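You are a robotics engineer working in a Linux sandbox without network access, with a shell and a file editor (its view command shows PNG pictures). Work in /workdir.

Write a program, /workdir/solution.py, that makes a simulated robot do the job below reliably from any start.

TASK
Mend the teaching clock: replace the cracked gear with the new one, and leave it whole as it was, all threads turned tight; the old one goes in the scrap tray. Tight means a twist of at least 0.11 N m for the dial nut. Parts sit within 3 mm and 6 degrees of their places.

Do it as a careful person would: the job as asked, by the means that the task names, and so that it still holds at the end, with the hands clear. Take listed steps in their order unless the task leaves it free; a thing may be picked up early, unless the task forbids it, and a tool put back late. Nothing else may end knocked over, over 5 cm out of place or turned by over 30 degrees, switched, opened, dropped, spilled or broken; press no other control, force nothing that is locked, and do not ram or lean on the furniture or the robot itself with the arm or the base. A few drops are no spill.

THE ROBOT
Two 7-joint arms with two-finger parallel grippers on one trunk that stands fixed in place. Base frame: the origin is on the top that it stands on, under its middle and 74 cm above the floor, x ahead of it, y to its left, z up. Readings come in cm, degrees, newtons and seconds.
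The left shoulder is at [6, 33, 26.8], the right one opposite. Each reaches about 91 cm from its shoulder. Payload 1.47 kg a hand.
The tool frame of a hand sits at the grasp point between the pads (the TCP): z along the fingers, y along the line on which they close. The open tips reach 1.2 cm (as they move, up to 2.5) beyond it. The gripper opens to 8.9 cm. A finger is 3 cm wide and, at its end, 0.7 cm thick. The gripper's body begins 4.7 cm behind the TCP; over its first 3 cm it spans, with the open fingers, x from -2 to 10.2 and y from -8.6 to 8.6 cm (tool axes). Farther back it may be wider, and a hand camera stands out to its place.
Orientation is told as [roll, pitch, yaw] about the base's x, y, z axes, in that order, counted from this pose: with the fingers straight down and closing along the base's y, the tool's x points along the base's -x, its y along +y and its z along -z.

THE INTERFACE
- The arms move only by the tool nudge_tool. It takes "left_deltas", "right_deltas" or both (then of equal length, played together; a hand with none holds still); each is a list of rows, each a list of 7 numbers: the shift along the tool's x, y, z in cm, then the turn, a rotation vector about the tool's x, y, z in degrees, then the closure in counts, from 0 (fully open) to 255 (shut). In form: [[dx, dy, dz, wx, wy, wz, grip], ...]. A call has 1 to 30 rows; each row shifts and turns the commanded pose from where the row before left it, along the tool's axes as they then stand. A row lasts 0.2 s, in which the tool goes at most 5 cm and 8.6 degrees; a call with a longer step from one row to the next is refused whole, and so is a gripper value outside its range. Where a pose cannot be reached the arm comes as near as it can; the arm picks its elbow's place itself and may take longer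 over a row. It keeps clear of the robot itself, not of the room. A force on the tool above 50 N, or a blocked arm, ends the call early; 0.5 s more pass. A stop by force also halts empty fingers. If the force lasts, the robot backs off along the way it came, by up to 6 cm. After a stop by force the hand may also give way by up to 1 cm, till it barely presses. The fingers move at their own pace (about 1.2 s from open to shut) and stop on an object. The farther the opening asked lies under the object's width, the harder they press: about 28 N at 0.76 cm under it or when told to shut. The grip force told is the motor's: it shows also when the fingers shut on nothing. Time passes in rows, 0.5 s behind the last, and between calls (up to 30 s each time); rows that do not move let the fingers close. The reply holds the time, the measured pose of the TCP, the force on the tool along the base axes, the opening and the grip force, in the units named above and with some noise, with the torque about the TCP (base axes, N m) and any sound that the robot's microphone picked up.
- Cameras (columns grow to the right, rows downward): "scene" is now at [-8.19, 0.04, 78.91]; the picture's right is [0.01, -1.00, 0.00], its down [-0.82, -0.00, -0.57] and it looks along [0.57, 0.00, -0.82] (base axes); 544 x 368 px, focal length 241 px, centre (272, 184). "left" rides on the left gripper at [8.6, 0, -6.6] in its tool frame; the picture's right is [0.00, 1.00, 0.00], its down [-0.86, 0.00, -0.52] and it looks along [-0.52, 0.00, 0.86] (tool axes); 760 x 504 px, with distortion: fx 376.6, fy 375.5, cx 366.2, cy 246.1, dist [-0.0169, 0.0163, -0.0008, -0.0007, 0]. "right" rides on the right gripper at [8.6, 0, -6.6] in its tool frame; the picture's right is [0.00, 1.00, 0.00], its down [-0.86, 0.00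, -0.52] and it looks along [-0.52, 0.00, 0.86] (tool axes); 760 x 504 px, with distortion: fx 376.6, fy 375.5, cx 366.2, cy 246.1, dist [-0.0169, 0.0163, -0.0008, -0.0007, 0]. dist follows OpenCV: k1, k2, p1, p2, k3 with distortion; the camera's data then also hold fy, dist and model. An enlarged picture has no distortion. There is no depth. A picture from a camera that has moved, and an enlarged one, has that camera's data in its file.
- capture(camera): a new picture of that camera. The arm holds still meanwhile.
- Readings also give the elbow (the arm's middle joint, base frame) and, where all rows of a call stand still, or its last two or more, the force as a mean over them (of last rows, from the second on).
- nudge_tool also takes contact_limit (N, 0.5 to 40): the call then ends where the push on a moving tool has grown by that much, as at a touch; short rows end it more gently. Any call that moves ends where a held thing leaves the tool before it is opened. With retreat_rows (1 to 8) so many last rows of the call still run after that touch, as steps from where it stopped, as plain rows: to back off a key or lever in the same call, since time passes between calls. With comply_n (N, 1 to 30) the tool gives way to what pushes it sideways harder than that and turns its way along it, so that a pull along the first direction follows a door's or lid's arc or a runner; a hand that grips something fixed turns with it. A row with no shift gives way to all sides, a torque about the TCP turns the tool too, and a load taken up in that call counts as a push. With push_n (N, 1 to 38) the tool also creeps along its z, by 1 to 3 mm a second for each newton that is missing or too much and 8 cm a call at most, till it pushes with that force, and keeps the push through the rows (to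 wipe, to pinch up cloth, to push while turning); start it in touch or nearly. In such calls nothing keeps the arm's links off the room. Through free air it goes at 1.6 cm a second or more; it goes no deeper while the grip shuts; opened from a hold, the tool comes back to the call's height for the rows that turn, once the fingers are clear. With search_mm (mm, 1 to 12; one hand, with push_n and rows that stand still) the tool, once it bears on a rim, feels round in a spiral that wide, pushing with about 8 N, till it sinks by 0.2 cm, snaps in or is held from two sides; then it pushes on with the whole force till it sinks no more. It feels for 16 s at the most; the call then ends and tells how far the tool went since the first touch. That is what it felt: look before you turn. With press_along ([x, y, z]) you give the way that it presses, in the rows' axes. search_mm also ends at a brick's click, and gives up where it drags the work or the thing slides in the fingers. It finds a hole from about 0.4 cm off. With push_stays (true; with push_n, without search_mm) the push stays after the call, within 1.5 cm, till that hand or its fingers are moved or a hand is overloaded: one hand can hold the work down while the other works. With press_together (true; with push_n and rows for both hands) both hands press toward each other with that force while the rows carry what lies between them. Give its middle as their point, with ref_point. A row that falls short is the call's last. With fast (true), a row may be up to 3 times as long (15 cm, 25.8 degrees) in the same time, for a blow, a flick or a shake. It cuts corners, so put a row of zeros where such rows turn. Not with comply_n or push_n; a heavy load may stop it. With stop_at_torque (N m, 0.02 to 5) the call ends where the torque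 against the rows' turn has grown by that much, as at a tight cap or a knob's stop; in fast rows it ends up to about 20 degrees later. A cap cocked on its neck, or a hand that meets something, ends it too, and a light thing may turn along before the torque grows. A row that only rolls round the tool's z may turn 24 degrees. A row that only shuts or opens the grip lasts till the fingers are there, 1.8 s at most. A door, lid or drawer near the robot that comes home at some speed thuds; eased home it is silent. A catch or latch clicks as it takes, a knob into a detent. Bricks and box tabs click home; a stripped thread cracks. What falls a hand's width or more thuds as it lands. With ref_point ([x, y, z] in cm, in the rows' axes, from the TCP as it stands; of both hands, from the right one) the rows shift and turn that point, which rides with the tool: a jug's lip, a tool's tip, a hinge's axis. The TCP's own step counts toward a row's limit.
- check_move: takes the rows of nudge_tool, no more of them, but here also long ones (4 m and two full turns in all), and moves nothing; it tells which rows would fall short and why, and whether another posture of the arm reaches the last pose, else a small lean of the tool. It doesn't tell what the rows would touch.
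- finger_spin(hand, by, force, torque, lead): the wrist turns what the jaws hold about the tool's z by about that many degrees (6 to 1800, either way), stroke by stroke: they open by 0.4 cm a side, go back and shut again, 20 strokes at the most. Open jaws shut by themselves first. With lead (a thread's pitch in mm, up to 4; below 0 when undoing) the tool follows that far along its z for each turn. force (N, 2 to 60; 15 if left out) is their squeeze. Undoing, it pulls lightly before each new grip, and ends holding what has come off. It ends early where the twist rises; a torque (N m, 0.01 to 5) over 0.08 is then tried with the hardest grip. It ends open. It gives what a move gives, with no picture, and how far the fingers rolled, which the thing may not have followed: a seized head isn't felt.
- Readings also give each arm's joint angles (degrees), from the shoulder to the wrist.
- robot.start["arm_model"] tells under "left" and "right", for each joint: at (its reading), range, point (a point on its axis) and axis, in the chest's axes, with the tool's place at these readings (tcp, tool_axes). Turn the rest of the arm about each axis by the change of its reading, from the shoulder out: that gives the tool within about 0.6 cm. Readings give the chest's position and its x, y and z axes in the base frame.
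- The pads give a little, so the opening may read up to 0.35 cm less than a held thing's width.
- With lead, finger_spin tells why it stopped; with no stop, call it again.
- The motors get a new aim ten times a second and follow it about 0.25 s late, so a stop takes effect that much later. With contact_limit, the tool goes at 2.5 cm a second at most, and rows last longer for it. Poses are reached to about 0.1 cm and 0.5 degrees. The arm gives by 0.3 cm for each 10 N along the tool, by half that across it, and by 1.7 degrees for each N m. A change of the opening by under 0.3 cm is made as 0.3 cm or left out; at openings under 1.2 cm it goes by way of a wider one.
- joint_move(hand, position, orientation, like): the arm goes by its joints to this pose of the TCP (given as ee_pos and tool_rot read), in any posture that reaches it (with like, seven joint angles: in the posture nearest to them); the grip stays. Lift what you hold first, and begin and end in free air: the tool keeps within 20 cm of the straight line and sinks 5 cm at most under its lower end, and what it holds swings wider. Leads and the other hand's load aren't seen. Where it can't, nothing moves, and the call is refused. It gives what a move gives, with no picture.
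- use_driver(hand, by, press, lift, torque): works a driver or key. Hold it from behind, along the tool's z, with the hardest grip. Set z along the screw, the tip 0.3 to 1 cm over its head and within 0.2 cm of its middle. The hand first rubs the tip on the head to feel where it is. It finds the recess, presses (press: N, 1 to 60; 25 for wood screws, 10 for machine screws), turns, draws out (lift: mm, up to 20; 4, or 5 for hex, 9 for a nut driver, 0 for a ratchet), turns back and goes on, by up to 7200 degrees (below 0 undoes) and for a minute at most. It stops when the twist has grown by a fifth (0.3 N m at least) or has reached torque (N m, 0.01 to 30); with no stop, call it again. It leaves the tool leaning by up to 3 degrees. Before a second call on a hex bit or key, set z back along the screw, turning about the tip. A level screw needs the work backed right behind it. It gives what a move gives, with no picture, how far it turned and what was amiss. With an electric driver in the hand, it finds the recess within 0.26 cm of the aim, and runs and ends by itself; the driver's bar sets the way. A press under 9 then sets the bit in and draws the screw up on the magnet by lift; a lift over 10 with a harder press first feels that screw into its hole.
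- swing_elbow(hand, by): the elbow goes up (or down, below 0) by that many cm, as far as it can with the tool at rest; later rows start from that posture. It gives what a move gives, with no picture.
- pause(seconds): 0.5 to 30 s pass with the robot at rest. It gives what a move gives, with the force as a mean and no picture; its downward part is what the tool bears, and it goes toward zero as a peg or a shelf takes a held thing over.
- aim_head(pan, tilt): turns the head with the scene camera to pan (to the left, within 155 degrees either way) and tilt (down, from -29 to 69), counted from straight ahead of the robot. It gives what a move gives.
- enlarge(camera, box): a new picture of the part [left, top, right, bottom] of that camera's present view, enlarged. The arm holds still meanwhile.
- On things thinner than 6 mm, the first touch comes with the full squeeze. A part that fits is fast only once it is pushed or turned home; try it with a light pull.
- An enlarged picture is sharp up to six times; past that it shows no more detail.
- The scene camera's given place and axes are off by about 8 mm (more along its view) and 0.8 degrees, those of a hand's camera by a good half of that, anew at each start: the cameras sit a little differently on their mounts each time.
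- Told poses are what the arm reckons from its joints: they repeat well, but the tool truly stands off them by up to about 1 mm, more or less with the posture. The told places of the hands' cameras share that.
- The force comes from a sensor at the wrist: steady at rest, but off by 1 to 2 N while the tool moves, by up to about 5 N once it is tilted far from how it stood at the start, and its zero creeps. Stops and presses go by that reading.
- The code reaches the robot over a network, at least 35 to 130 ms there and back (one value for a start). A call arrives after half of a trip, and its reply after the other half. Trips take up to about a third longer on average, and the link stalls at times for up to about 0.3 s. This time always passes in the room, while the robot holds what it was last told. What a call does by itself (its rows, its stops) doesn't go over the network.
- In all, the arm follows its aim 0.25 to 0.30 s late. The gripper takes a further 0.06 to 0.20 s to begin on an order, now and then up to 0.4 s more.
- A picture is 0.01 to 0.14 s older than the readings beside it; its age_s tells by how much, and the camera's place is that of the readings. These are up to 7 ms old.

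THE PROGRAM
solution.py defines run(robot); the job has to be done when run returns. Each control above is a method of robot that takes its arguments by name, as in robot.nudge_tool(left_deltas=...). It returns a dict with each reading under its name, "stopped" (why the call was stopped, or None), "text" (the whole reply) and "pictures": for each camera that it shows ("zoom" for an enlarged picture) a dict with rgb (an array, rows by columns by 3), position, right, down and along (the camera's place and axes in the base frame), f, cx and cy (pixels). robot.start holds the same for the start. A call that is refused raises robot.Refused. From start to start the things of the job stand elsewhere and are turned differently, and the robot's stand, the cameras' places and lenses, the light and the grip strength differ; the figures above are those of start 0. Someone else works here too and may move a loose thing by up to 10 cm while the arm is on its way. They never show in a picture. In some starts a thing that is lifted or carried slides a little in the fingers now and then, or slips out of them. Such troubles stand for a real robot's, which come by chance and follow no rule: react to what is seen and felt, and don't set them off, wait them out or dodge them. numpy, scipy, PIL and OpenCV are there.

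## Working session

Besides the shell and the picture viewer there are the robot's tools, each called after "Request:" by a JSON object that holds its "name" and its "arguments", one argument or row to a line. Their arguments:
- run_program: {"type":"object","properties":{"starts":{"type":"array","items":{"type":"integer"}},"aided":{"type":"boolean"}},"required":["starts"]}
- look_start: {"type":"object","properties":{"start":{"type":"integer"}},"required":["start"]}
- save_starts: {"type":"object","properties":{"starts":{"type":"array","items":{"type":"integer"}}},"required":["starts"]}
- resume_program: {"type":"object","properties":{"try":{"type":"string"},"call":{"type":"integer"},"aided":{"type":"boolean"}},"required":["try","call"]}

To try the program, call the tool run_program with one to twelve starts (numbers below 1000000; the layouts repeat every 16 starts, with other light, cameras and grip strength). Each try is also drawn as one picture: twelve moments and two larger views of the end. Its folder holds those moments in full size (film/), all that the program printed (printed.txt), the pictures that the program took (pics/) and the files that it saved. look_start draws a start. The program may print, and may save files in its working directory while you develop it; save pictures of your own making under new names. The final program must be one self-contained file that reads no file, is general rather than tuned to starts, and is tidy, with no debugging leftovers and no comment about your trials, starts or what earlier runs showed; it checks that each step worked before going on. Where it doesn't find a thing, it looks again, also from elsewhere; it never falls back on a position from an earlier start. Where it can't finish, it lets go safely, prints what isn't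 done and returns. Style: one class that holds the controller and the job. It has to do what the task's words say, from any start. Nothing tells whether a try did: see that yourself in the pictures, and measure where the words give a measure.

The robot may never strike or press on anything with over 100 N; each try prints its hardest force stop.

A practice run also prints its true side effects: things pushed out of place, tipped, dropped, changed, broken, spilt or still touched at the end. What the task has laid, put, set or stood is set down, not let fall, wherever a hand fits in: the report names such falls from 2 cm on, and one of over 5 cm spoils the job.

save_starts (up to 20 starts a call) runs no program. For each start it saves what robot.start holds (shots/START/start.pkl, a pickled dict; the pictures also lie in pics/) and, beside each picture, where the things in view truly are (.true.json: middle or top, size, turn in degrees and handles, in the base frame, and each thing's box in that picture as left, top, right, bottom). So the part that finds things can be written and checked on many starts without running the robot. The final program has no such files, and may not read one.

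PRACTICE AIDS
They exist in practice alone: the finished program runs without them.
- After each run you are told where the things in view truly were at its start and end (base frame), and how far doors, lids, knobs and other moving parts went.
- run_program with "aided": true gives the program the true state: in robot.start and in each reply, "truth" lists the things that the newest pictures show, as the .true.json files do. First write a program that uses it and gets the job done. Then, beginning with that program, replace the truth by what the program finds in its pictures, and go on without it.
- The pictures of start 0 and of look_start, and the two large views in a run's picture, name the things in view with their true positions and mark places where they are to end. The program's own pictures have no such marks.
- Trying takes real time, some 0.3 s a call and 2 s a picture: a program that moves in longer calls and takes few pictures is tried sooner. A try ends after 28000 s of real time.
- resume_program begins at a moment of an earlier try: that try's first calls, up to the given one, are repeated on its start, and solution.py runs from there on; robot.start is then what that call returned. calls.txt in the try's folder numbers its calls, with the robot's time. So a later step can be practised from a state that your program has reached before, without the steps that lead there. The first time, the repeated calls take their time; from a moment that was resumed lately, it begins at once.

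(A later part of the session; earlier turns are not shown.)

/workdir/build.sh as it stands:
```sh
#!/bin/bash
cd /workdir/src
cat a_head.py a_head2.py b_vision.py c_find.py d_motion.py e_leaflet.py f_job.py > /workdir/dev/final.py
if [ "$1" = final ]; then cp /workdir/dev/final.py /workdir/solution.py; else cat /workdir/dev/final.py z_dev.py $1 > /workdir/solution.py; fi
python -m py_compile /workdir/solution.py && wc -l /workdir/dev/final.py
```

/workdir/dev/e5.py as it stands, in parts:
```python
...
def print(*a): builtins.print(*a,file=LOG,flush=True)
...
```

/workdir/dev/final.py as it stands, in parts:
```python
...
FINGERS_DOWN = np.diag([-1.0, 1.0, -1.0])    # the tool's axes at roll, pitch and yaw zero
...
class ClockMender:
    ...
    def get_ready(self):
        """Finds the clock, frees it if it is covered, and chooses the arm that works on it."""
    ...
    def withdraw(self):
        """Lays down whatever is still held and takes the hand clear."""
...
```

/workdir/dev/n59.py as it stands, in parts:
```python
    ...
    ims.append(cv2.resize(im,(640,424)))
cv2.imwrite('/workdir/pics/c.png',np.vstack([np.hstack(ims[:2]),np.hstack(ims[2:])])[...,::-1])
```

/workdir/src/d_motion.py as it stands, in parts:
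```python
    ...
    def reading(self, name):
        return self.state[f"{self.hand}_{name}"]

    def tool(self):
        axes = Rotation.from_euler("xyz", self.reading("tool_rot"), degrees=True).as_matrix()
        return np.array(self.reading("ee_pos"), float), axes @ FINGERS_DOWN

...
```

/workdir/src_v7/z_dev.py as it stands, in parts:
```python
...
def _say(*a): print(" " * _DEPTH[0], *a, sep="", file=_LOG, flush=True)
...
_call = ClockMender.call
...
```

View /workdir/runs/039_start137/film.png

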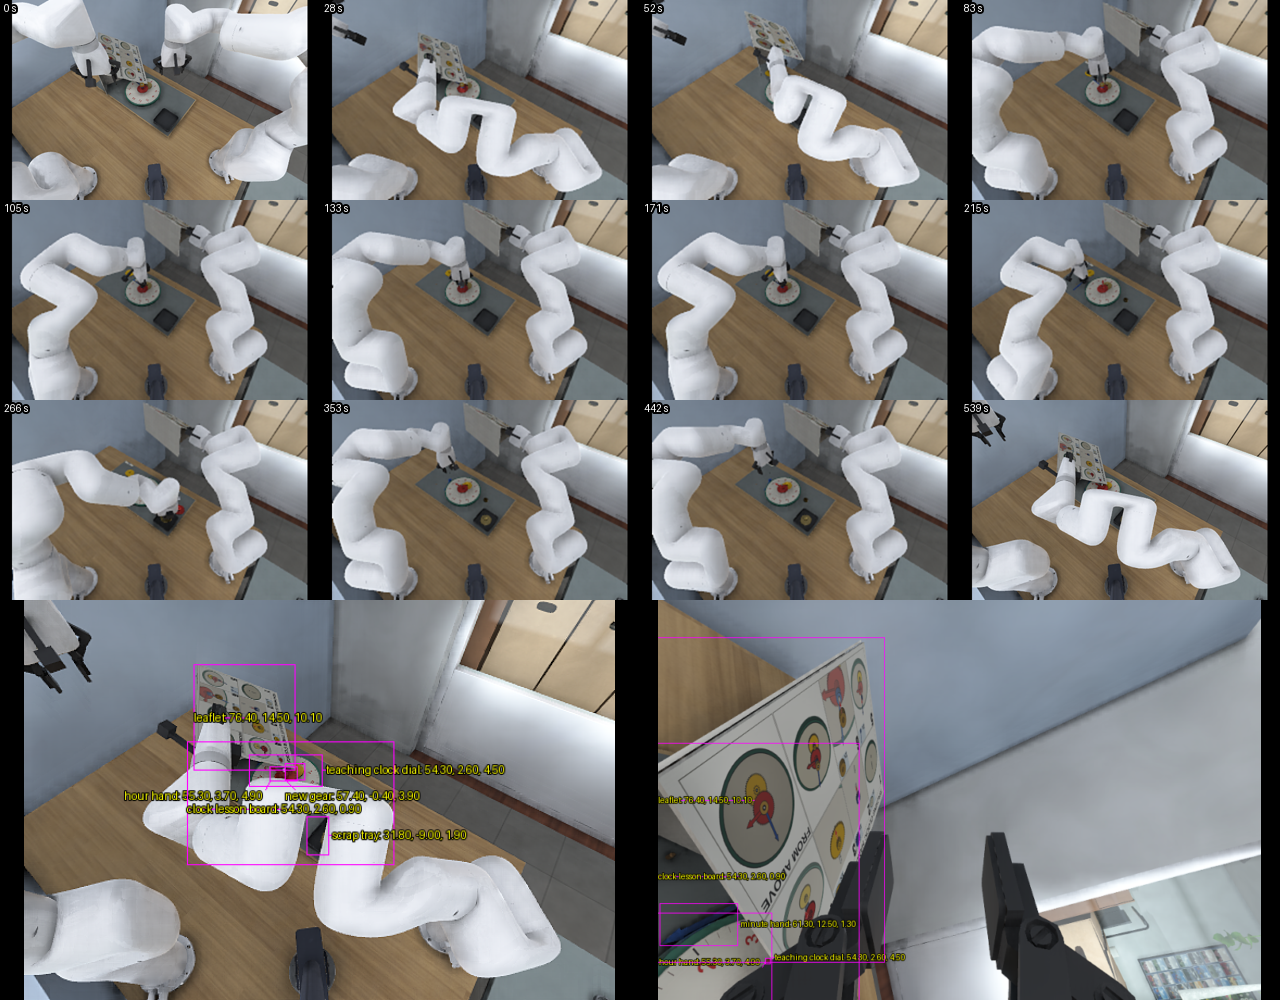

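View /workdir/runs/039_start139/film.png

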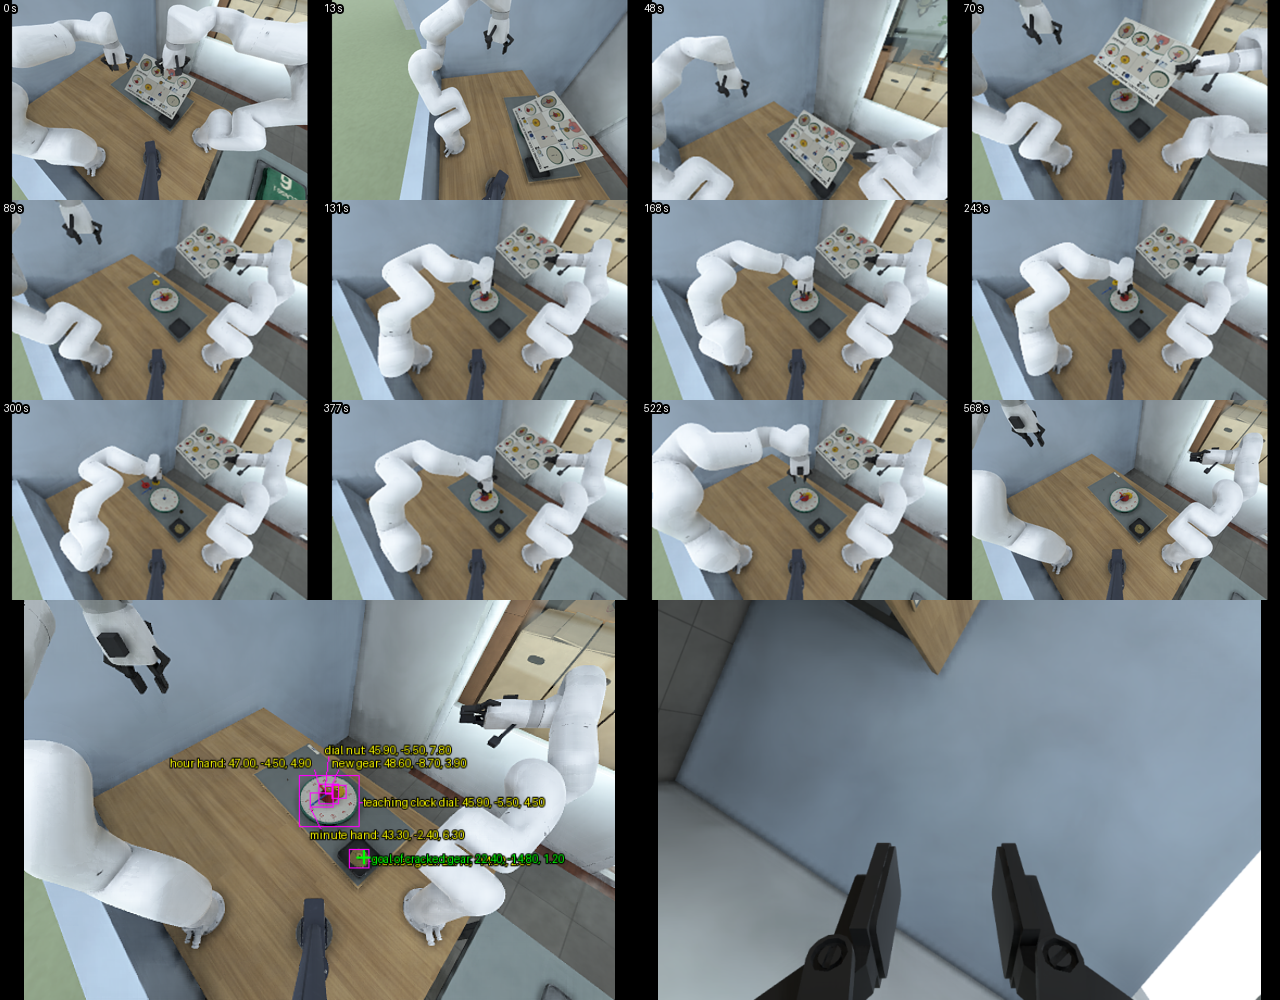

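```bash
cd /workdir; sed -n 236,347p runs/039_start137/calls.txt | cut -c1-170; ls runs/039_start137/pics | grep png | tail -40 | tr '\n' ' '
```

```text
236 375.8 s nudge_tool
237 378.9 s nudge_tool
238 379.0 s capture
239 380.6 s nudge_tool
240 384.4 s nudge_tool
241 384.4 s capture
242 385.6 s nudge_tool
243 385.7 s capture
244 385.8 s enlarge
245 389.3 s nudge_tool
246 389.4 s capture
247 389.5 s enlarge
248 395.5 s nudge_tool
249 395.5 s capture
250 395.6 s enlarge
251 398.8 s nudge_tool
252 402.1 s nudge_tool
253 402.2 s capture
254 403.7 s nudge_tool
255 407.5 s nudge_tool
256 407.6 s capture
257 408.8 s nudge_tool
258 408.9 s capture
259 408.9 s enlarge
260 412.4 s nudge_tool
261 412.5 s capture
262 412.6 s enlarge
263 418.6 s nudge_tool
264 418.7 s capture
265 418.8 s enlarge
266 422.2 s nudge_tool
267 425.4 s nudge_tool
268 425.4 s capture
269 427.5 s nudge_tool
270 431.4 s nudge_tool
271 431.4 s capture
272 432.6 s nudge_tool
273 432.7 s capture
274 432.8 s enlarge
275 436.2 s nudge_tool
276 436.2 s capture
277 436.3 s enlarge
278 442.3 s nudge_tool
279 442.4 s capture
280 442.5 s enlarge
281 445.8 s nudge_tool
282 449.0 s nudge_tool
283 449.1 s capture
284 451.2 s nudge_tool
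285 455.0 s nudge_tool
286 455.0 s capture
287 456.2 s nudge_tool
288 456.3 s capture
289 456.4 s enlarge
290 459.8 s nudge_tool
291 459.9 s capture
292 460.0 s enlarge
293 466.2 s nudge_tool
294 466.2 s capture
295 466.3 s enlarge
296 469.1 s nudge_tool
297 472.3 s nudge_tool
298 472.4 s capture
299 474.1 s nudge_tool
300 477.9 s nudge_tool
301 478.0 s capture
302 479.2 s nudge_tool
303 479.3 s capture
304 479.4 s enlarge
305 482.7 s nudge_tool
306 482.8 s capture
307 482.9 s enlarge
308 488.9 s nudge_tool
309 489.0 s capture
310 489.1 s enlarge
311 491.8 s nudge_tool
312 495.0 s nudge_tool
313 495.0 s capture
314 496.4 s nudge_tool
315 497.4 s nudge_tool
316 498.4 s nudge_tool
317 500.0 s nudge_tool
318 501.3 s nudge_tool
319 503.1 s nudge_tool
320 504.3 s joint_move
321 505.7 s joint_move
322 507.2 s joint_move
323 510.0 s joint_move
324 513.4 s nudge_tool
325 514.4 s nudge_tool
326 515.2 s nudge_tool
327 516.1 s nudge_tool
328 517.1 s nudge_tool
329 518.2 s nudge_tool
330 519.0 s nudge_tool
331 519.9 s nudge_tool
332 520.7 s nudge_tool
333 521.7 s nudge_tool
334 522.5 s nudge_tool
335 523.5 s nudge_tool
336 524.2 s nudge_tool
337 525.2 s nudge_tool
338 526.0 s nudge_tool
339 527.0 s nudge_tool
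340 527.8 s nudge_tool
341 528.8 s nudge_tool
342 529.5 s nudge_tool
343 530.5 s nudge_tool
344 533.1 s nudge_tool
345 535.3 s nudge_tool
346 536.8 s nudge_tool
347 538.6 s nudge_tool
280_left.png 282_left.png 283_zoom.png 285_left.png 286_zoom.png 289_left.png 290_zoom.png 293_left.png 296_left.png 298_left.png 299_zoom.png 301_left.png 302_zoom.png 305_left.png 306_zoom.png 309_left.png 312_left.png 314_left.png 315_zoom.png 317_left.png 318_zoom.png 321_left.png 322_zoom.png 325_left.png 328_left.png 330_left.png 331_zoom.png 333_left.png 334_zoom.png 337_left.png 338_zoom.png 341_left.png 344_left.png 346_left.png 347_zoom.png 349_left.png 350_zoom.png 352_left.png 353_zoom.png 357_left.png 
```

```bash
cd /workdir; tail -22 runs/039_start139/calls.txt | cut -c1-400; cat runs/039_start139/printed.txt; cat dev/sv.py; cat dev/n0.py; cat src/z_dev.py
```

```text
351 544.7 s nudge_tool
352 545.7 s nudge_tool
353 546.5 s nudge_tool
354 547.6 s nudge_tool
355 548.4 s nudge_tool
356 549.4 s nudge_tool
357 550.2 s nudge_tool
358 551.2 s nudge_tool
359 552.1 s nudge_tool
360 553.1 s nudge_tool
361 554.5 s nudge_tool
362 555.7 s nudge_tool
363 557.0 s nudge_tool
364 558.3 s nudge_tool
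365 559.5 s nudge_tool
366 560.8 s nudge_tool
367 562.0 s nudge_tool
368 563.2 s nudge_tool
369 564.4 s nudge_tool
370 565.9 s nudge_tool
371 567.2 s nudge_tool
372 568.4 s nudge_tool
The clock is mended; the nut took 0.18 N m.
# show views: sv.py out cols scale run:idx,idx run:idx
from u import *
import sys
ims=[]
for a in sys.argv[4:]:
    r,ix=a.split(':'); L=load(r)
    for i in ix.split(','):
        im=L[int(i)]['picture']['rgb'].copy(); cv2.putText(im,r[4:]+' v'+i,(5,25),0,.8,(255,255,0),2); ims.append(im)
save(sys.argv[1],tile(ims,int(sys.argv[2]),float(sys.argv[3])))
from u import *
import sys,time,types
S=types.ModuleType('S'); exec(open('/workdir/dev/final.py').read(),S.__dict__)
class V(S.ClockMender):
    def __init__(s,run):
        s.L=load(run); st=int(run.split('start')[1])%16
        S.ClockMender.__init__(s,types.SimpleNamespace(start=pickle.load(open(f'/workdir/shots/{st}/start.pkl','rb'))))
    def tool(s): return s._t
    def reading(s,k): return s._o
    def v(s,i):
        l=s.L[i]; s._t=l['tool']; s._o=l['opening']; s.dial=l['dial']; s.mount=l['mount']; s.white=l['white']; s.hand=l['hand']
        return s.view_of(l['picture'],l['on_hand'])
    def f(s,x):
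        e=Rot.from_matrix(s.turn(-S.UP*s.dial[2])@x[1]).as_euler('xyz',degrees=True)
        return "<%.2f %.2f %.2f|%.0f %.1f %.0f>"%(*s.in_clock(x[0]),*e)
    def tr(s,i,n):
        t=[t for t in (s.L[i]['truth'] or []) if t['name']==n and 'centre' in t]
        return t[0] if t else None
    def draw(s,v,n,pose,col=(255,255,0),im=None):
        im=v.rgb.astype(np.uint8).copy() if im is None else im
        r,c=np.mgrid[:im.shape[0],:im.shape[1]].reshape(2,-1); o,d=s.rays(v,np.c_[c,r].astype(float))
        m=(s.outline_gap(n,pose,o,d)<0).reshape(im.shape[:2]).astype(np.uint8)
        im[(cv2.dilate(m,np.ones((3,3)))-m)>0]=col; return im


# ---- development tracing (not part of the final program)
import pickle as _pickle, time as _time, traceback as _tb, functools as _ft
_LOG = open("log.txt", "w"); _STATES = {}; _VIEWS = []; _DEPTH = [0]; _N = [0]
def _fmt(m, x):
    if isinstance(x, tuple) and len(x) == 2 and isinstance(x[1], np.ndarray) and x[1].shape == (3, 3) and np.linalg.norm(x[0]) < 6: return "hold" + str(np.round(x[0], 2)) + str(np.round(Rotation.from_matrix(x[1]).as_euler("xyz", degrees=True)))
    if isinstance(x, tuple) and len(x) == 2 and isinstance(x[1], np.ndarray) and x[1].shape == (3, 3):
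        if m.dial is None: return str(np.round(x[0], 2))
        e = Rotation.from_matrix(m.turn(-UP * m.dial[2]) @ x[1]).as_euler("xyz", degrees=True)
        return "<%.2f %.2f %.2f|%.1f %.1f %.1f>" % (*m.in_clock(x[0]), *e)
    if isinstance(x, (tuple, list)): return "(" + ",".join(_fmt(m, y) for y in x[:4]) + ")"
    if isinstance(x, np.ndarray): return str(np.round(x, 2)) if x.size < 7 else "arr"
    if isinstance(x, (float, np.floating)): return "%.2f" % x
    if isinstance(x, SimpleNamespace) and hasattr(x, "grip"): return "grasp(r%d w%.1f %s c%.0f o%.1f %s)" % (x.grip.roll, x.grip.width, x.grip.spot, x.cost, x.opening, _fmt(m, x.hold))
    if isinstance(x, SimpleNamespace): return "v%s" % getattr(x, "n", "")
    return str(x)
def _say(*a): print(" " * _DEPTH[0], *a, sep="", file=_LOG, flush=True)
def _trace(name, big):
    f = getattr(ClockMender, name)
    @_ft.wraps(f)
    def g(m, *a, **k):
        head = "%s(%s)" % (name, ",".join(_fmt(m, x) for x in a))
        if name in ("put_away", "put_on", "note_loss"): _STATES[_N[0]] = _pickle.dumps({a: b for a, b in m.__dict__.items() if a not in ("robot", "state", "taken") and not callable(b)})
        if big: _say("> t=%.0f #%d " % (m.state["t"], _N[0]), head); _DEPTH[0] += 1
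        try: r = f(m, *a, **k)
        except Exception as e:
            if big: _DEPTH[0] -= 1
            _say("! ", name, " ", repr(e)); raise
        if big: _DEPTH[0] -= 1
        extra = ""
        if name == "check_hold": extra = " hold %s %s at %s" % (np.round(m.hold[0], 2), np.round(Rotation.from_matrix(m.hold[1] @ np.diag([1., -1, -1])).as_rotvec(degrees=True), 1), _fmt(m, m.held_pose()))
        if name in ("follow_dial", "calibrate"): extra = " dial %s" % np.round(m.dial, 2) + (" mount %s" % np.round(m.mount, 2) if name == "calibrate" else "")
        if name == "tighten": extra = " twist %.3f" % m.twist
        if name == "check_clock": extra = " misfits %s" % m.misfits
        if r is not None or extra: _say("= ", name if big else head, " ", _fmt(m, r), extra)
        return r
    setattr(ClockMender, name, g)
for _n in "clear_leaflet grip_leaflet carry_leaflet return_leaflet find_clock choose_arm survey search locate approach close_on lift lower park scrap check_clock line_up slide_on unscrew screw_on tighten put_away put_on note_loss note_block withdraw turn_over tip_over push_clear true_up offer pinch take_back".split():
    if hasattr(ClockMender, _n): _trace(_n, True)
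for _n in "fallen_leaflet holding_place calibrate find_tray follow_dial look_for any_pose check_hold free_place nut_is_free".split(): _trace(_n, False)
_call = ClockMender.call
def _traced_call(m, control, **k):
    _N[0] += 1
    r = _call(m, control, **k); h = m.hand
    if control not in ("capture", "enlarge", "check_move"):
        rows = k.get(h + "_deltas", []); opts = {a: b for a, b in k.items() if "deltas" not in a and a not in ("position", "orientation", "like", "hand")}
        snd = r["text"].split("sound")[-1][:60].replace("\n", " ") if "sound" in r["text"] else ""
        _say(". #%d t=%.1f n%d %s %s roll %.0f F%s Mz %.2f op %.2f q%s %s %s" % (_N[0], r["t"], len(rows), "".join("%s=%s" % (a[:4], b) for a, b in opts.items()), _fmt(m, m.tool()), m.roll_of(m.tool()),
             m.reading("wrist_force"), m.reading("moment")[2], m.reading("opening"), h[0] + ",".join("%.0f" % q for q in m.reading("joint angles")), ("STOP " + r["stopped"].split("): ")[-1][:38]) if r["stopped"] else "", snd))
    return r
ClockMender.call = _traced_call
_view_of = ClockMender.view_of
def _traced_view(m, picture, on_hand):
    v = _view_of(m, picture, on_hand); v.n = len(_VIEWS)
    _VIEWS.append(dict(picture=picture, on_hand=on_hand, tool=v.tool, opening=v.opening, dial=m.dial, mount=m.mount, white=m.white, held=m.held, hold=m.hold, truth=m.state.get("truth"), call=_N[0], hand=m.hand))
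    return v
ClockMender.view_of = _traced_view
def run(robot):
    t0 = _time.time()
    try: (globals().get("dev_main") or (lambda r: ClockMender(r).mend()))(robot)
    except Exception: _say(_tb.format_exc()); print(_tb.format_exc()[-600:])
    _say("wall %.0f" % (_time.time() - t0)); _pickle.dump(_VIEWS, open("log.pkl", "wb")); _pickle.dump(_STATES, open("states.pkl", "wb"))
```

```bash
cd /workdir; cat > dev/pv.py <<'E'
# pv.py out cols scale run:name,name
import sys,glob,cv2,numpy as np
ims=[]
for a in sys.argv[4:]:
    r,ix=a.split(':')
    for i in ix.split(','):
        f=sorted(glob.glob(f'/workdir/runs/{r}/pics/{int(i):03d}_*.png'))[0]
        im=cv2.imread(f); im=cv2.resize(im,(760,504)); cv2.putText(im,f.split('/')[-1],(5,25),0,.8,(0,255,255),2); ims.append(im)
c=int(sys.argv[2]); s=float(sys.argv[3])
while len(ims)%c: ims.append(np.zeros_like(ims[0]))
o=np.vstack([np.hstack(ims[i:i+c]) for i in range(0,len(ims),c)])
cv2.imwrite('/workdir/pics/'+sys.argv[1],cv2.resize(o,None,fx=s,fy=s,interpolation=cv2.INTER_AREA))
E
python dev/pv.py c.png 3 0.62 039_start137:140,149,240,245,248,250,254,257,261; head -3 runs/039_start137/calls.txt; sed -n 215,236p runs/039_start137/calls.txt; ls runs/039_start139/film; sed -n 335,351p runs/039_start139/calls.txt; tail -8 runs/039_start139/calls.txt; wc -l runs/039_start139/calls.txt
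```

```text
1 0.1 s enlarge
2 1.5 s nudge_tool
3 3.5 s nudge_tool
215 343.3 s nudge_tool
216 343.4 s capture
217 343.4 s enlarge
218 349.4 s nudge_tool
219 349.5 s capture
220 349.6 s enlarge
221 352.9 s nudge_tool
222 356.1 s nudge_tool
223 356.1 s capture
224 357.7 s nudge_tool
225 361.5 s nudge_tool
226 361.6 s capture
227 362.8 s nudge_tool
228 362.9 s capture
229 362.9 s enlarge
230 366.3 s nudge_tool
231 366.4 s capture
232 366.5 s enlarge
233 372.5 s nudge_tool
234 372.6 s capture
235 372.7 s enlarge
236 375.8 s nudge_tool
00_0s.png
01_13s.png
02_48s.png
03_70s.png
04_89s.png
05_131s.png
06_168s.png
07_243s.png
08_300s.png
09_377s.png
10_522s.png
11_568s.png
335 530.5 s nudge_tool
336 531.3 s nudge_tool
337 532.2 s nudge_tool
338 533.0 s nudge_tool
339 533.9 s nudge_tool
340 534.7 s nudge_tool
341 535.5 s nudge_tool
342 536.5 s nudge_tool
343 537.3 s nudge_tool
344 538.4 s nudge_tool
345 539.2 s nudge_tool
346 540.2 s nudge_tool
347 541.0 s nudge_tool
348 542.0 s nudge_tool
349 542.9 s nudge_tool
350 543.9 s nudge_tool
351 544.7 s nudge_tool
365 559.5 s nudge_tool
366 560.8 s nudge_tool
367 562.0 s nudge_tool
368 563.2 s nudge_tool
369 564.4 s nudge_tool
370 565.9 s nudge_tool
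371 567.2 s nudge_tool
372 568.4 s nudge_tool
372 runs/039_start139/calls.txt
```

View /workdir/pics/c.png

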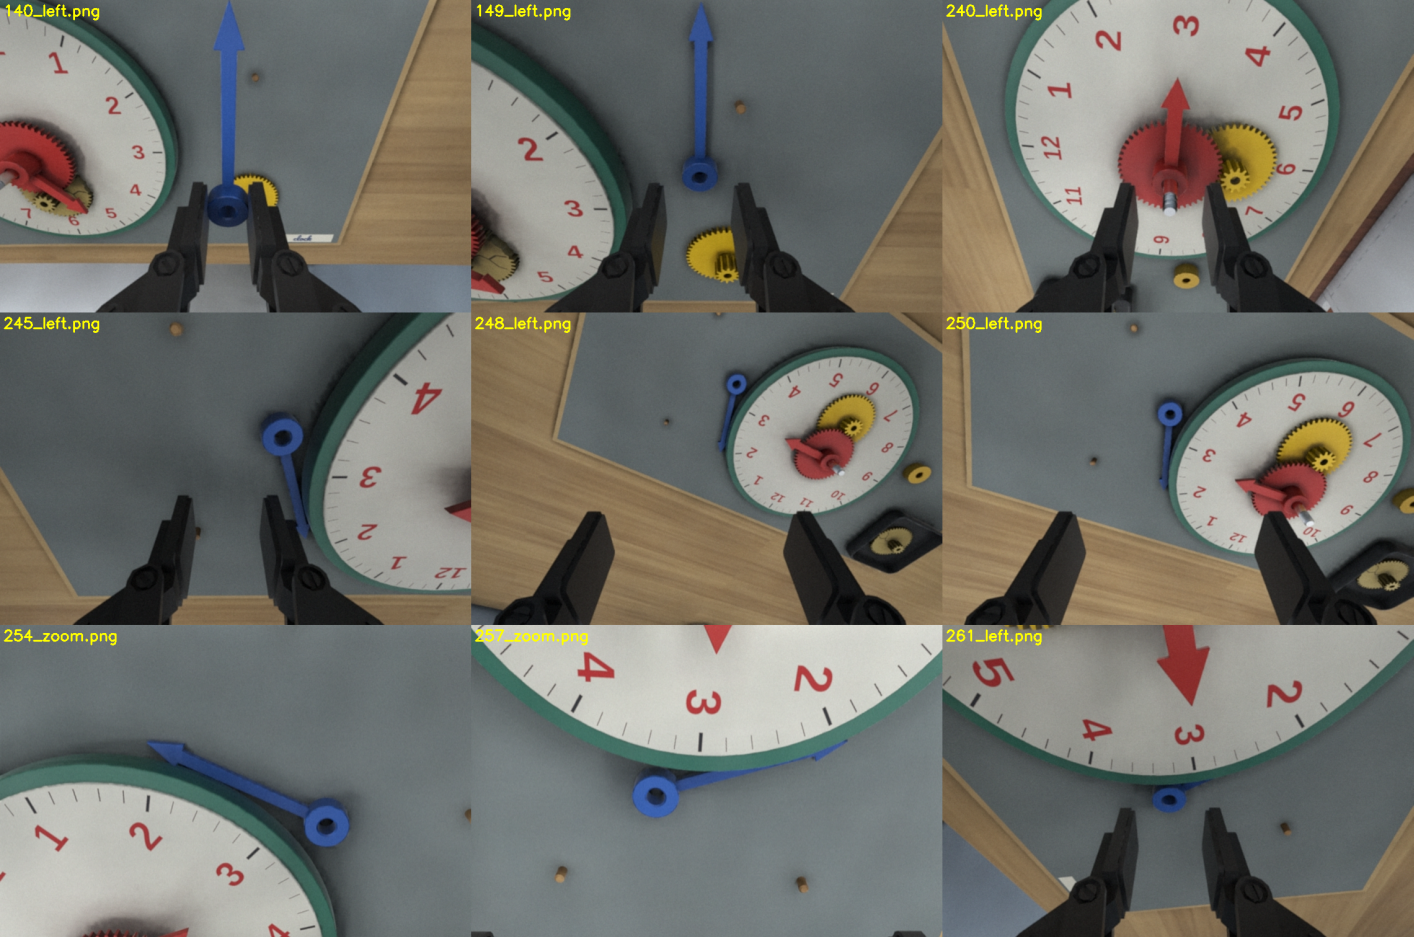

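```bash
cd /workdir; sed -n 305,342p runs/039_start139/calls.txt | awk '{printf "%s:%s:%s  ",$1,$2,$4}'; echo; ls runs/039_start139/pics | tail -6; python - <<'E'
import cv2,numpy as np
ims=[cv2.imread(f'/workdir/runs/039_start139/film/{n}.png') for n in ('04_89s','08_300s','10_522s','11_568s')]
print(ims[0].shape)
cv2.imwrite('/workdir/pics/c.png',np.vstack([np.hstack(ims[:2]),np.hstack(ims[2:])]))
E
ls runs | tail -50 | tr '\n' ' '
```

```text
305:494.2:nudge_tool  306:495.5:nudge_tool  307:496.5:nudge_tool  308:497.4:nudge_tool  309:498.4:nudge_tool  310:499.9:nudge_tool  311:501.1:nudge_tool  312:502.3:nudge_tool  313:503.5:nudge_tool  314:504.7:nudge_tool  315:505.9:nudge_tool  316:507.2:nudge_tool  317:508.4:nudge_tool  318:509.6:nudge_tool  319:510.8:nudge_tool  320:512.1:nudge_tool  321:513.3:nudge_tool  322:514.5:nudge_tool  323:515.7:nudge_tool  324:516.7:nudge_tool  325:516.8:capture  326:519.5:nudge_tool  327:520.5:nudge_tool  328:522.0:nudge_tool  329:523.4:nudge_tool  330:526.0:nudge_tool  331:526.9:nudge_tool  332:527.8:nudge_tool  333:528.7:nudge_tool  334:529.6:nudge_tool  335:530.5:nudge_tool  336:531.3:nudge_tool  337:532.2:nudge_tool  338:533.0:nudge_tool  339:533.9:nudge_tool  340:534.7:nudge_tool  341:535.5:nudge_tool  342:536.5:nudge_tool  
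300_left.json
300_left.png
301_zoom.json
301_zoom.png
367_left.json
367_left.png
(400, 640, 3)
035_start94 035_start95 035_start96 035_start97 035_start98 035_start99 036_start104 036_start108 036_start109 036_start110 036_start111 036_start112 036_start113 036_start114 036_start115 036_start121 036_start123 036_start94 037_start105 037_start107 037_start121 037_start123 037_start57 037_start73 037_start89 037_start91 038_start116 038_start117 038_start118 038_start119 038_start120 038_start122 038_start124 038_start125 038_start126 038_start127 038_start128 038_start129 039_start130 039_start131 039_start132 039_start133 039_start134 039_start135 039_start136 039_start137 039_start138 039_start139 039_start140 039_start141 
```

View /workdir/pics/c.png

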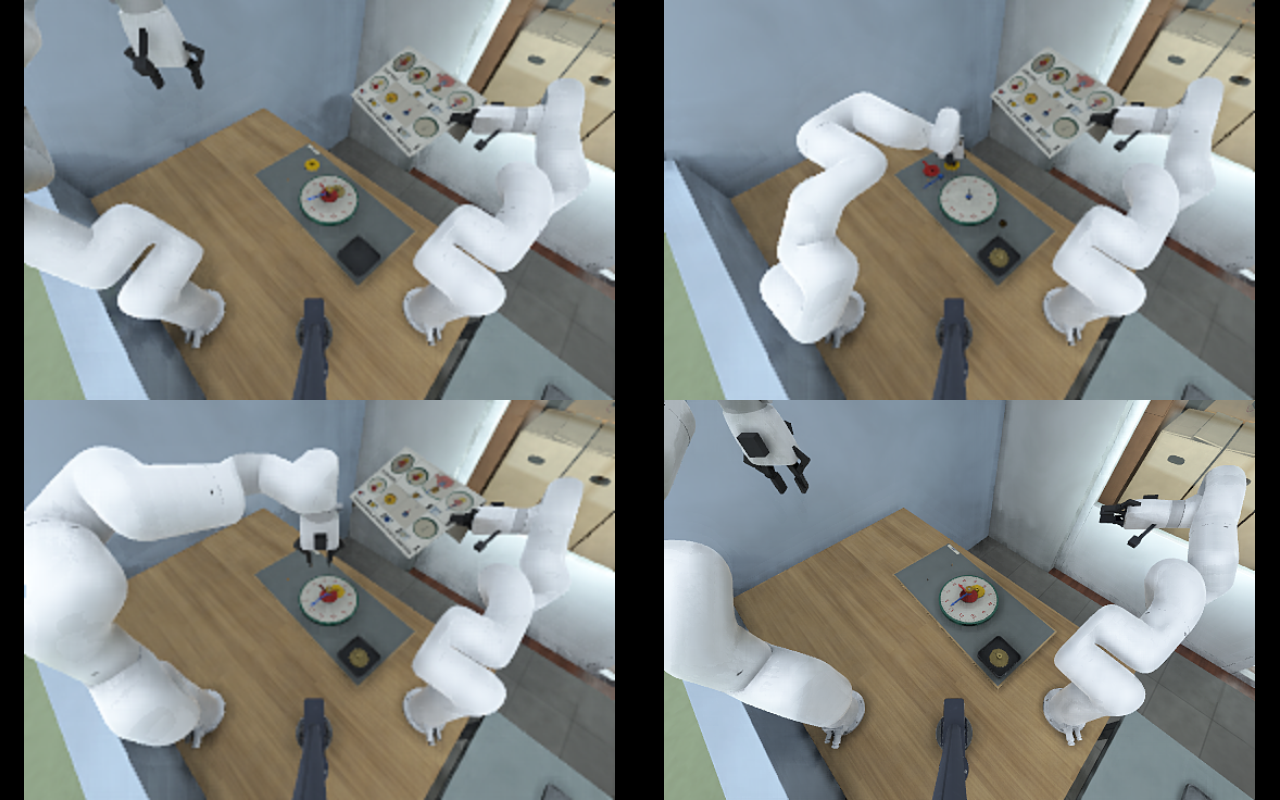

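```bash
cd /workdir; cat > dev/x139.py <<'E'

def dev_main(robot):
    m = ClockMender(robot); m.hand = "right"
    print({k: v for k, v in robot.start.items() if k.startswith("right") or k.startswith("left")})
    print(robot.start.get("text"))
    am = robot.start.get("arm_model")
    if am: print(am["right"]["range"])
    p, a = m.tool()
    for name, d in (("same", (0, 0, 0)), ("left", (0, 8, 0)), ("down", (0, 0, -5))):
        try:
            r = robot.check_move(right_deltas=[[*map(float, np.array(d) @ a), 0, 0, 0, 255]]); print(name, r["text"])
        except robot.Refused as e: print(name, "refused", e)
    m.grip["right"] = 255
    try:
        ang = Rotation.from_matrix(a @ FINGERS_DOWN).as_euler("xyz", degrees=True)
        r = robot.joint_move(hand="right", position=(p + [0, 8, 0]).tolist(), orientation=ang.tolist(), like=m.reading("joint angles")); print(r["text"])
    except robot.Refused as e: print("jm refused", e)
    r = robot.nudge_tool(right_deltas=[[*map(float, np.array([0, 1, 0]) @ a), 0, 0, 0, 255]] * 8, contact_limit=10); print(r["text"])
E
./build.sh /workdir/dev/x139.py; grep -n "return_leaflet" -A14 runs/038_start123/log.txt 2>/dev/null | head -5; grep -n "> .*carry_leaflet" -A2 runs/036_start123/log.txt | cut -c1-200; grep -n "> .*return_leaflet" -A14 runs/036_start123/log.txt | cut -c1-200
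```

```text
1764 /workdir/dev/final.py
29: > t=52 #27 carry_leaflet([ 33.12 -27.78  27.16])
30-  . #28 t=57.7 n13 cont=10 [ 33.12 -27.78  27.  ] roll -144 F[1.7, 0.8, -1.4] Mz 0.23 op 0.32 qr-72,12,35,141,-127,-82,-86  
31: > t=58 #28 carry_leaflet([ 33.12 -27.78  44.16])
32-  . #29 t=62.8 n9 cont=10 [ 33.15 -27.79  35.53] roll -143 F[2.0, 0.3, -1.1] Mz 0.28 op 0.32 qr-118,35,98,130,-142,-71,-50  
33-  . #30 t=66.8 n9 cont=10 [ 33.13 -27.85  44.13] roll -142 F[1.7, 0.8, -1.5] Mz 0.21 op 0.32 qr-124,33,110,119,-138,-79,-38  
--
38: > t=68 #33 carry_leaflet(<-16.64 -44.02 27.16|110.1 24.5 118.7>)
39-  . #34 t=74.4 n14 cont=10 <-22.68 -20.77 38.48|109.9 24.6 132.0> roll -136 F[1.8, 0.5, -1.7] Mz 0.23 op 0.32 qr-94,37,78,104,-143,-75,-41  
40-  . #35 t=80.5 n14 cont=10 <-19.68 -32.37 32.86|110.3 24.5 125.1> roll -135 F[1.8, 0.7, -1.3] Mz 0.22 op 0.32 qr-73,51,60,80,-149,-74,-38  
538: > t=643 #402 return_leaflet()
539-  . #403 t=644.6 n4  <-0.60 5.35 42.02|179.8 -0.2 -53.9> roll 30 F[-1.1, -0.6, 0.2] Mz 0.01 op 4.51 ql64,8,-23,76,3,96,28  
540-  . #404 t=647.2 n10  <32.50 31.95 46.01|179.9 0.0 -54.1> roll -23 F[-0.8, -0.4, 0.2] Mz 0.01 op 4.51 ql43,0,-52,78,0,102,-23  
541-  . #405 t=648.6 n0  <-17.96 -32.12 32.84|110.4 24.4 125.8> roll -136 F[2.0, 1.2, -1.6] Mz 0.20 op 0.32 qr-71,48,54,81,-144,-75,-41  
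542-  . #406 t=649.9 n0  <-21.09 -20.49 38.50|110.0 24.8 133.0> roll -135 F[2.2, 1.0, -2.1] Mz 0.26 op 0.32 qr-93,34,75,105,-140,-76,-44  
543-  . #407 t=651.4 n0  <-24.18 -8.95 44.18|110.0 24.6 139.4> roll -142 F[2.0, 1.2, -1.5] Mz 0.25 op 0.32 qr-124,34,111,119,-138,-78,-37  
544-  . #408 t=653.3 n0  <-24.17 -8.90 35.58|110.1 24.3 139.5> roll -143 F[1.8, 0.9, -1.3] Mz 0.22 op 0.32 qr-118,35,98,130,-141,-71,-50  
545-  . #409 t=655.3 n0  <-24.14 -8.79 27.07|110.3 23.7 139.4> roll -144 F[1.3, 1.0, -1.4] Mz 0.15 op 0.32 qr-70,12,33,141,-127,-82,-86  
546-  . #410 t=660.3 n22 cont=6 <-24.16 -9.01 16.13|109.9 24.7 139.3> roll -142 F[1.6, 1.4, -1.5] Mz 0.18 op 0.32 qr-66,34,27,140,-132,-66,-99  
547-  . #411 t=664.0 n14 cont=6 <-24.26 -8.80 14.47|109.9 25.1 139.4> roll -142 F[0.1, 1.0, 1.6] Mz 0.28 op 0.29 qr-66,37,26,140,-132,-64,-101 STOP the force on the tool changed by as mu 
548-  . #412 t=666.2 n1  <-24.26 -8.78 14.35|109.9 24.6 139.4> roll -143 F[1.8, 1.1, 1.4] Mz 0.22 op 4.00 qr-66,38,26,140,-133,-64,-101  
549-  . #413 t=667.9 n5  <-29.29 -13.14 16.52|109.9 24.6 139.4> roll -129 F[1.7, 0.6, 1.6] Mz 0.22 op 4.00 qr-69,35,21,133,-139,-74,-97  
550-  . #414 t=669.6 n6  <-29.19 -13.09 32.00|110.3 24.5 139.5> roll -129 F[1.8, 1.1, 0.9] Mz 0.21 op 4.00 qr-69,9,24,131,-132,-95,-82  
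551-wall 2409
```

Request:
{"name": "resume_program", "arguments": {
  "try": "039_start139",
  "call": 330
}}

```text
start 139: the program ran to its end; ended at 551 s after 5 calls; force stops 0; side effects: clock leaflet is still touched; picture: runs/040_start139/film.png
truly, at the start (base frame, cm): teaching clock dial middle [46.0, -5.5, 4.5], turned 40.0 degrees; new gear middle [64.6, 1.1, 1.9], turned 40.0 degrees; scrap tray top [22.4, -14.8, 1.2], turned 40.0 degrees; leaflet middle [43.8, -10.8, 10.0], turned 45.0 degrees; clock lesson board middle [45.9, -5.5, 0.9], turned 40.0 degrees; scrap tray middle [22.4, -14.8, 1.9], turned 40.0 degrees
truly, at the end (base frame, cm): teaching clock dial middle [46.0, -5.5, 4.5], turned 40.0 degrees; new gear middle [48.6, -8.7, 3.9], turned 39.0 degrees; hour hand middle [62.4, 10.8, 1.9], turned 38.0 degrees; minute hand middle [55.1, 8.7, 1.3], turned 132.0 degrees; dial nut middle [35.1, -17.7, 1.4], turned -156.0 degrees; cracked gear middle [22.2, -14.9, 2.3], turned 42.0 degrees; scrap tray top [22.4, -14.8, 1.2], turned 40.0 degrees; leaflet middle [76.8, -20.1, 22.8], turned 27.0 degrees; clock lesson board middle [45.9, -5.4, 0.9], turned 40.0 degrees

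left_wrist_force: [0.1, 0.8, 0.9]
left_moment: [-0.09, 0.03, 0.0]
left_opening: 4.48
left_grip_force: 0.2
left_joint angles: [41.4, 43.8, 14.3, 24.1, -11.2, 112.2, -129.8]
left_elbow: [23.11, 16.21, 44.41]
left hand out of reach, approached as far as the arm can: row 1 (row 1: the arm is stretched; short by 4.0 cm and 0.0 degrees)
right_ee_pos: [60.63, -48.88, 27.35]
right_tool_rot: [70.2, -24.9, -21.0]
right_wrist_force: [-4.2, -2.2, -0.9]
right_moment: [-0.32, 0.43, -0.36]
right_opening: 0.32
right_grip_force: 24.9
right_joint angles: [-52.9, 69.5, 45.5, 39.9, -149.7, -83.3, -33.4]
right_elbow: [26.31, -53.7, 33.63]
left joints allow a turn about the tool's z of: [40.0, -310.0]
chest position: [0.01, 0.01, 26.81]
chest axes: [[1.0, 0.0, -0.0001], [0.0, 1.0, 0.0], [0.0001, 0.0, 1.0]]
head pan, tilt: [0.0, 54.9]
[[-175.0, 175.0], [-116.0, 118.0], [-175.0, 175.0], [-3.0, 181.0], [-175.0, 175.0], [-95.0, 178.0], [-175.0, 175.0]]
same every row is in reach
left every row is in reach
down every row is in reach
t: 547.2
left_ee_pos: [48.86, -9.7, 39.88]
left_tool_rot: [0.1, -0.6, 2.7]
left_wrist_force: [-0.2, 0.2, 0.5]
left_moment: [-0.03, -0.02, 0.0]
left_opening: 4.48
left_grip_force: 0.0
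left_joint angles: [41.5, 44.0, 14.3, 24.0, -11.2, 112.2, -129.8]
left_elbow: [23.09, 16.1, 44.4]
right_ee_pos: [60.57, -40.92, 27.29]
right_tool_rot: [70.1, -24.9, -20.9]
right_wrist_force: [-4.6, -2.4, -1.1]
right_moment: [-0.3, 0.39, -0.4]
right_opening: 0.32
right_grip_force: 24.9
right_joint angles: [-59.4, 56.3, 46.4, 71.8, -141.5, -67.2, -43.0]
right_elbow: [22.7, -53.81, 40.1]
chest position: [0.01, 0.01, 26.81]
chest axes: [[1.0, 0.0, -0.0001], [0.0, 1.0, 0.0], [0.0001, 0.0, 1.0]]
head pan, tilt: [0.0, 54.9]
t: 551.2
left_ee_pos: [48.87, -9.7, 39.89]
left_tool_rot: [0.1, -0.6, 2.7]
left_wrist_force: [0.0, 0.3, 0.6]
left_moment: [-0.04, 0.02, 0.0]
left_opening: 4.48
left_grip_force: 0.1
left_joint angles: [41.5, 43.9, 14.3, 24.0, -11.2, 112.2, -129.8]
left_elbow: [23.09, 16.1, 44.4]
right_ee_pos: [60.55, -32.79, 27.28]
right_tool_rot: [70.1, -25.0, -20.8]
right_wrist_force: [-4.2, -2.5, -0.9]
right_moment: [-0.33, 0.42, -0.34]
right_opening: 0.32
right_grip_force: 25.9
right_joint angles: [-61.3, 51.0, 52.4, 87.7, -137.6, -55.2, -46.8]
right_elbow: [21.6, -52.71, 42.8]
right joints allow a turn about the tool's z of: [240.0, -150.0]
chest position: [0.01, 0.01, 26.81]
chest axes: [[1.0, 0.0, -0.0001], [0.0, 1.0, 0.0], [0.0001, 0.0, 1.0]]
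head pan, tilt: [0.0, 54.9]
```

```bash
cd /workdir; python - <<'E'
s=open('src/z_dev.py').read()
s=s.replace('''    r = _call(m, control, **k); h = m.hand
''','''    try: r = _call(m, control, **k)
    except m.robot.Refused as e: _say("! #%d refused %s %s: %s" % (_N[0], control, {a: np.round(b, 1).tolist() for a, b in k.items() if a in ("position", "orientation", "like")}, e)); raise
    h = m.hand
    for line in r["text"].split("\\n"):
        if "out of reach" in line or "short" in line: _say("? ", line[:260])
''')
open('src/z_dev.py','w').write(s)
E
cat dev/xleaf4.py; cat > dev/xleaf5.py <<'E'

def dev_main(robot):
    m = ClockMender(robot)
    m.get_ready()
    m.withdraw()
E
./build.sh /workdir/dev/xleaf5.py
```

```text
_ref = {}
def _leaf(m, tag):
    r = m.robot.capture(camera="scene")
    t = [t for t in r.get("truth", []) if t["name"] == "leaflet"]
    _say("LEAF ", tag, " ", *([t[0]["centre"], " ", t[0]["yaw"], " ", t[0]["tilt"], " ", t[0]["foot_top_z"]] if t else ["unseen"]))
_lay, _mom, _jw = ClockMender.lay_leaflet, ClockMender.moment, ClockMender.jaws
def lay(m, position, axes):
    sag = [0, 5, 8][int(abs(m.robot.start["pictures"]["scene"]["position"][0]) * 1000) % 3] if SAG is None else SAG
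    _say("SAG ", sag); print("sag", sag)
    a = m.turn(-axes[:, 1] * np.sign(axes[2, 0]) * sag) @ axes
    m.move((position + UP * 12, a), 1)
    _lay(m, position, a); _leaf(m, "laid")
    _say("LEFT ", np.round(Rotation.from_matrix(axes.T @ m.tool()[1]).as_rotvec(degrees=True), 1), np.round(m.tool()[0] - position, 2))
def mom(m):
    r = _mom(m); _say("MOM ", np.round(m.tool()[0][2], 1), " ", r); return r
def jw(m, o):
    r = _jw(m, o)
    if m.hand == "right": _leaf(m, "grip" if o == 0 else "jaws")
    return r
SAG = None
ClockMender.lay_leaflet, ClockMender.moment, ClockMender.jaws = lay, mom, jw
ClockMender.survey = lambda m: None
def dev_main(robot):
    m = ClockMender(robot)
    try:
        m.get_ready()
    except (Trouble, robot.Refused) as t:
        print("trouble", t)
    m.return_leaflet()
1764 /workdir/dev/final.py
```

Request:
{"name": "run_program", "arguments": {
  "starts": [139],
  "aided": true
}}

```text
start 139: the program ran to its end; ended at 152 s after 78 calls; force stops 0; side effects: none; picture: runs/041_start139/film.png
truly, at the start (base frame, cm): teaching clock dial middle [46.0, -5.5, 4.5], turned 40.0 degrees; new gear middle [64.6, 1.1, 1.9], turned 40.0 degrees; scrap tray top [22.4, -14.8, 1.2], turned 40.0 degrees; leaflet middle [43.8, -10.8, 10.0], turned 45.0 degrees; clock lesson board middle [45.9, -5.5, 0.9], turned 40.0 degrees; scrap tray middle [22.4, -14.8, 1.9], turned 40.0 degrees
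truly, at the end (base frame, cm): teaching clock dial middle [46.0, -5.5, 4.5], turned 40.0 degrees; new gear middle [64.6, 1.1, 1.9], turned 40.0 degrees; hour hand middle [47.2, -4.7, 4.9], turned 34.0 degrees; minute hand middle [44.6, -1.7, 6.3], turned 111.0 degrees; dial nut middle [46.0, -5.5, 7.8], turned 40.0 degrees; cracked gear middle [48.7, -8.8, 3.9], turned 40.0 degrees; scrap tray top [22.4, -14.8, 1.2], turned 40.0 degrees; leaflet middle [43.6, -10.8, 9.9], turned 46.0 degrees; scrap tray middle [22.4, -14.8, 1.9], turned 40.0 degrees
```

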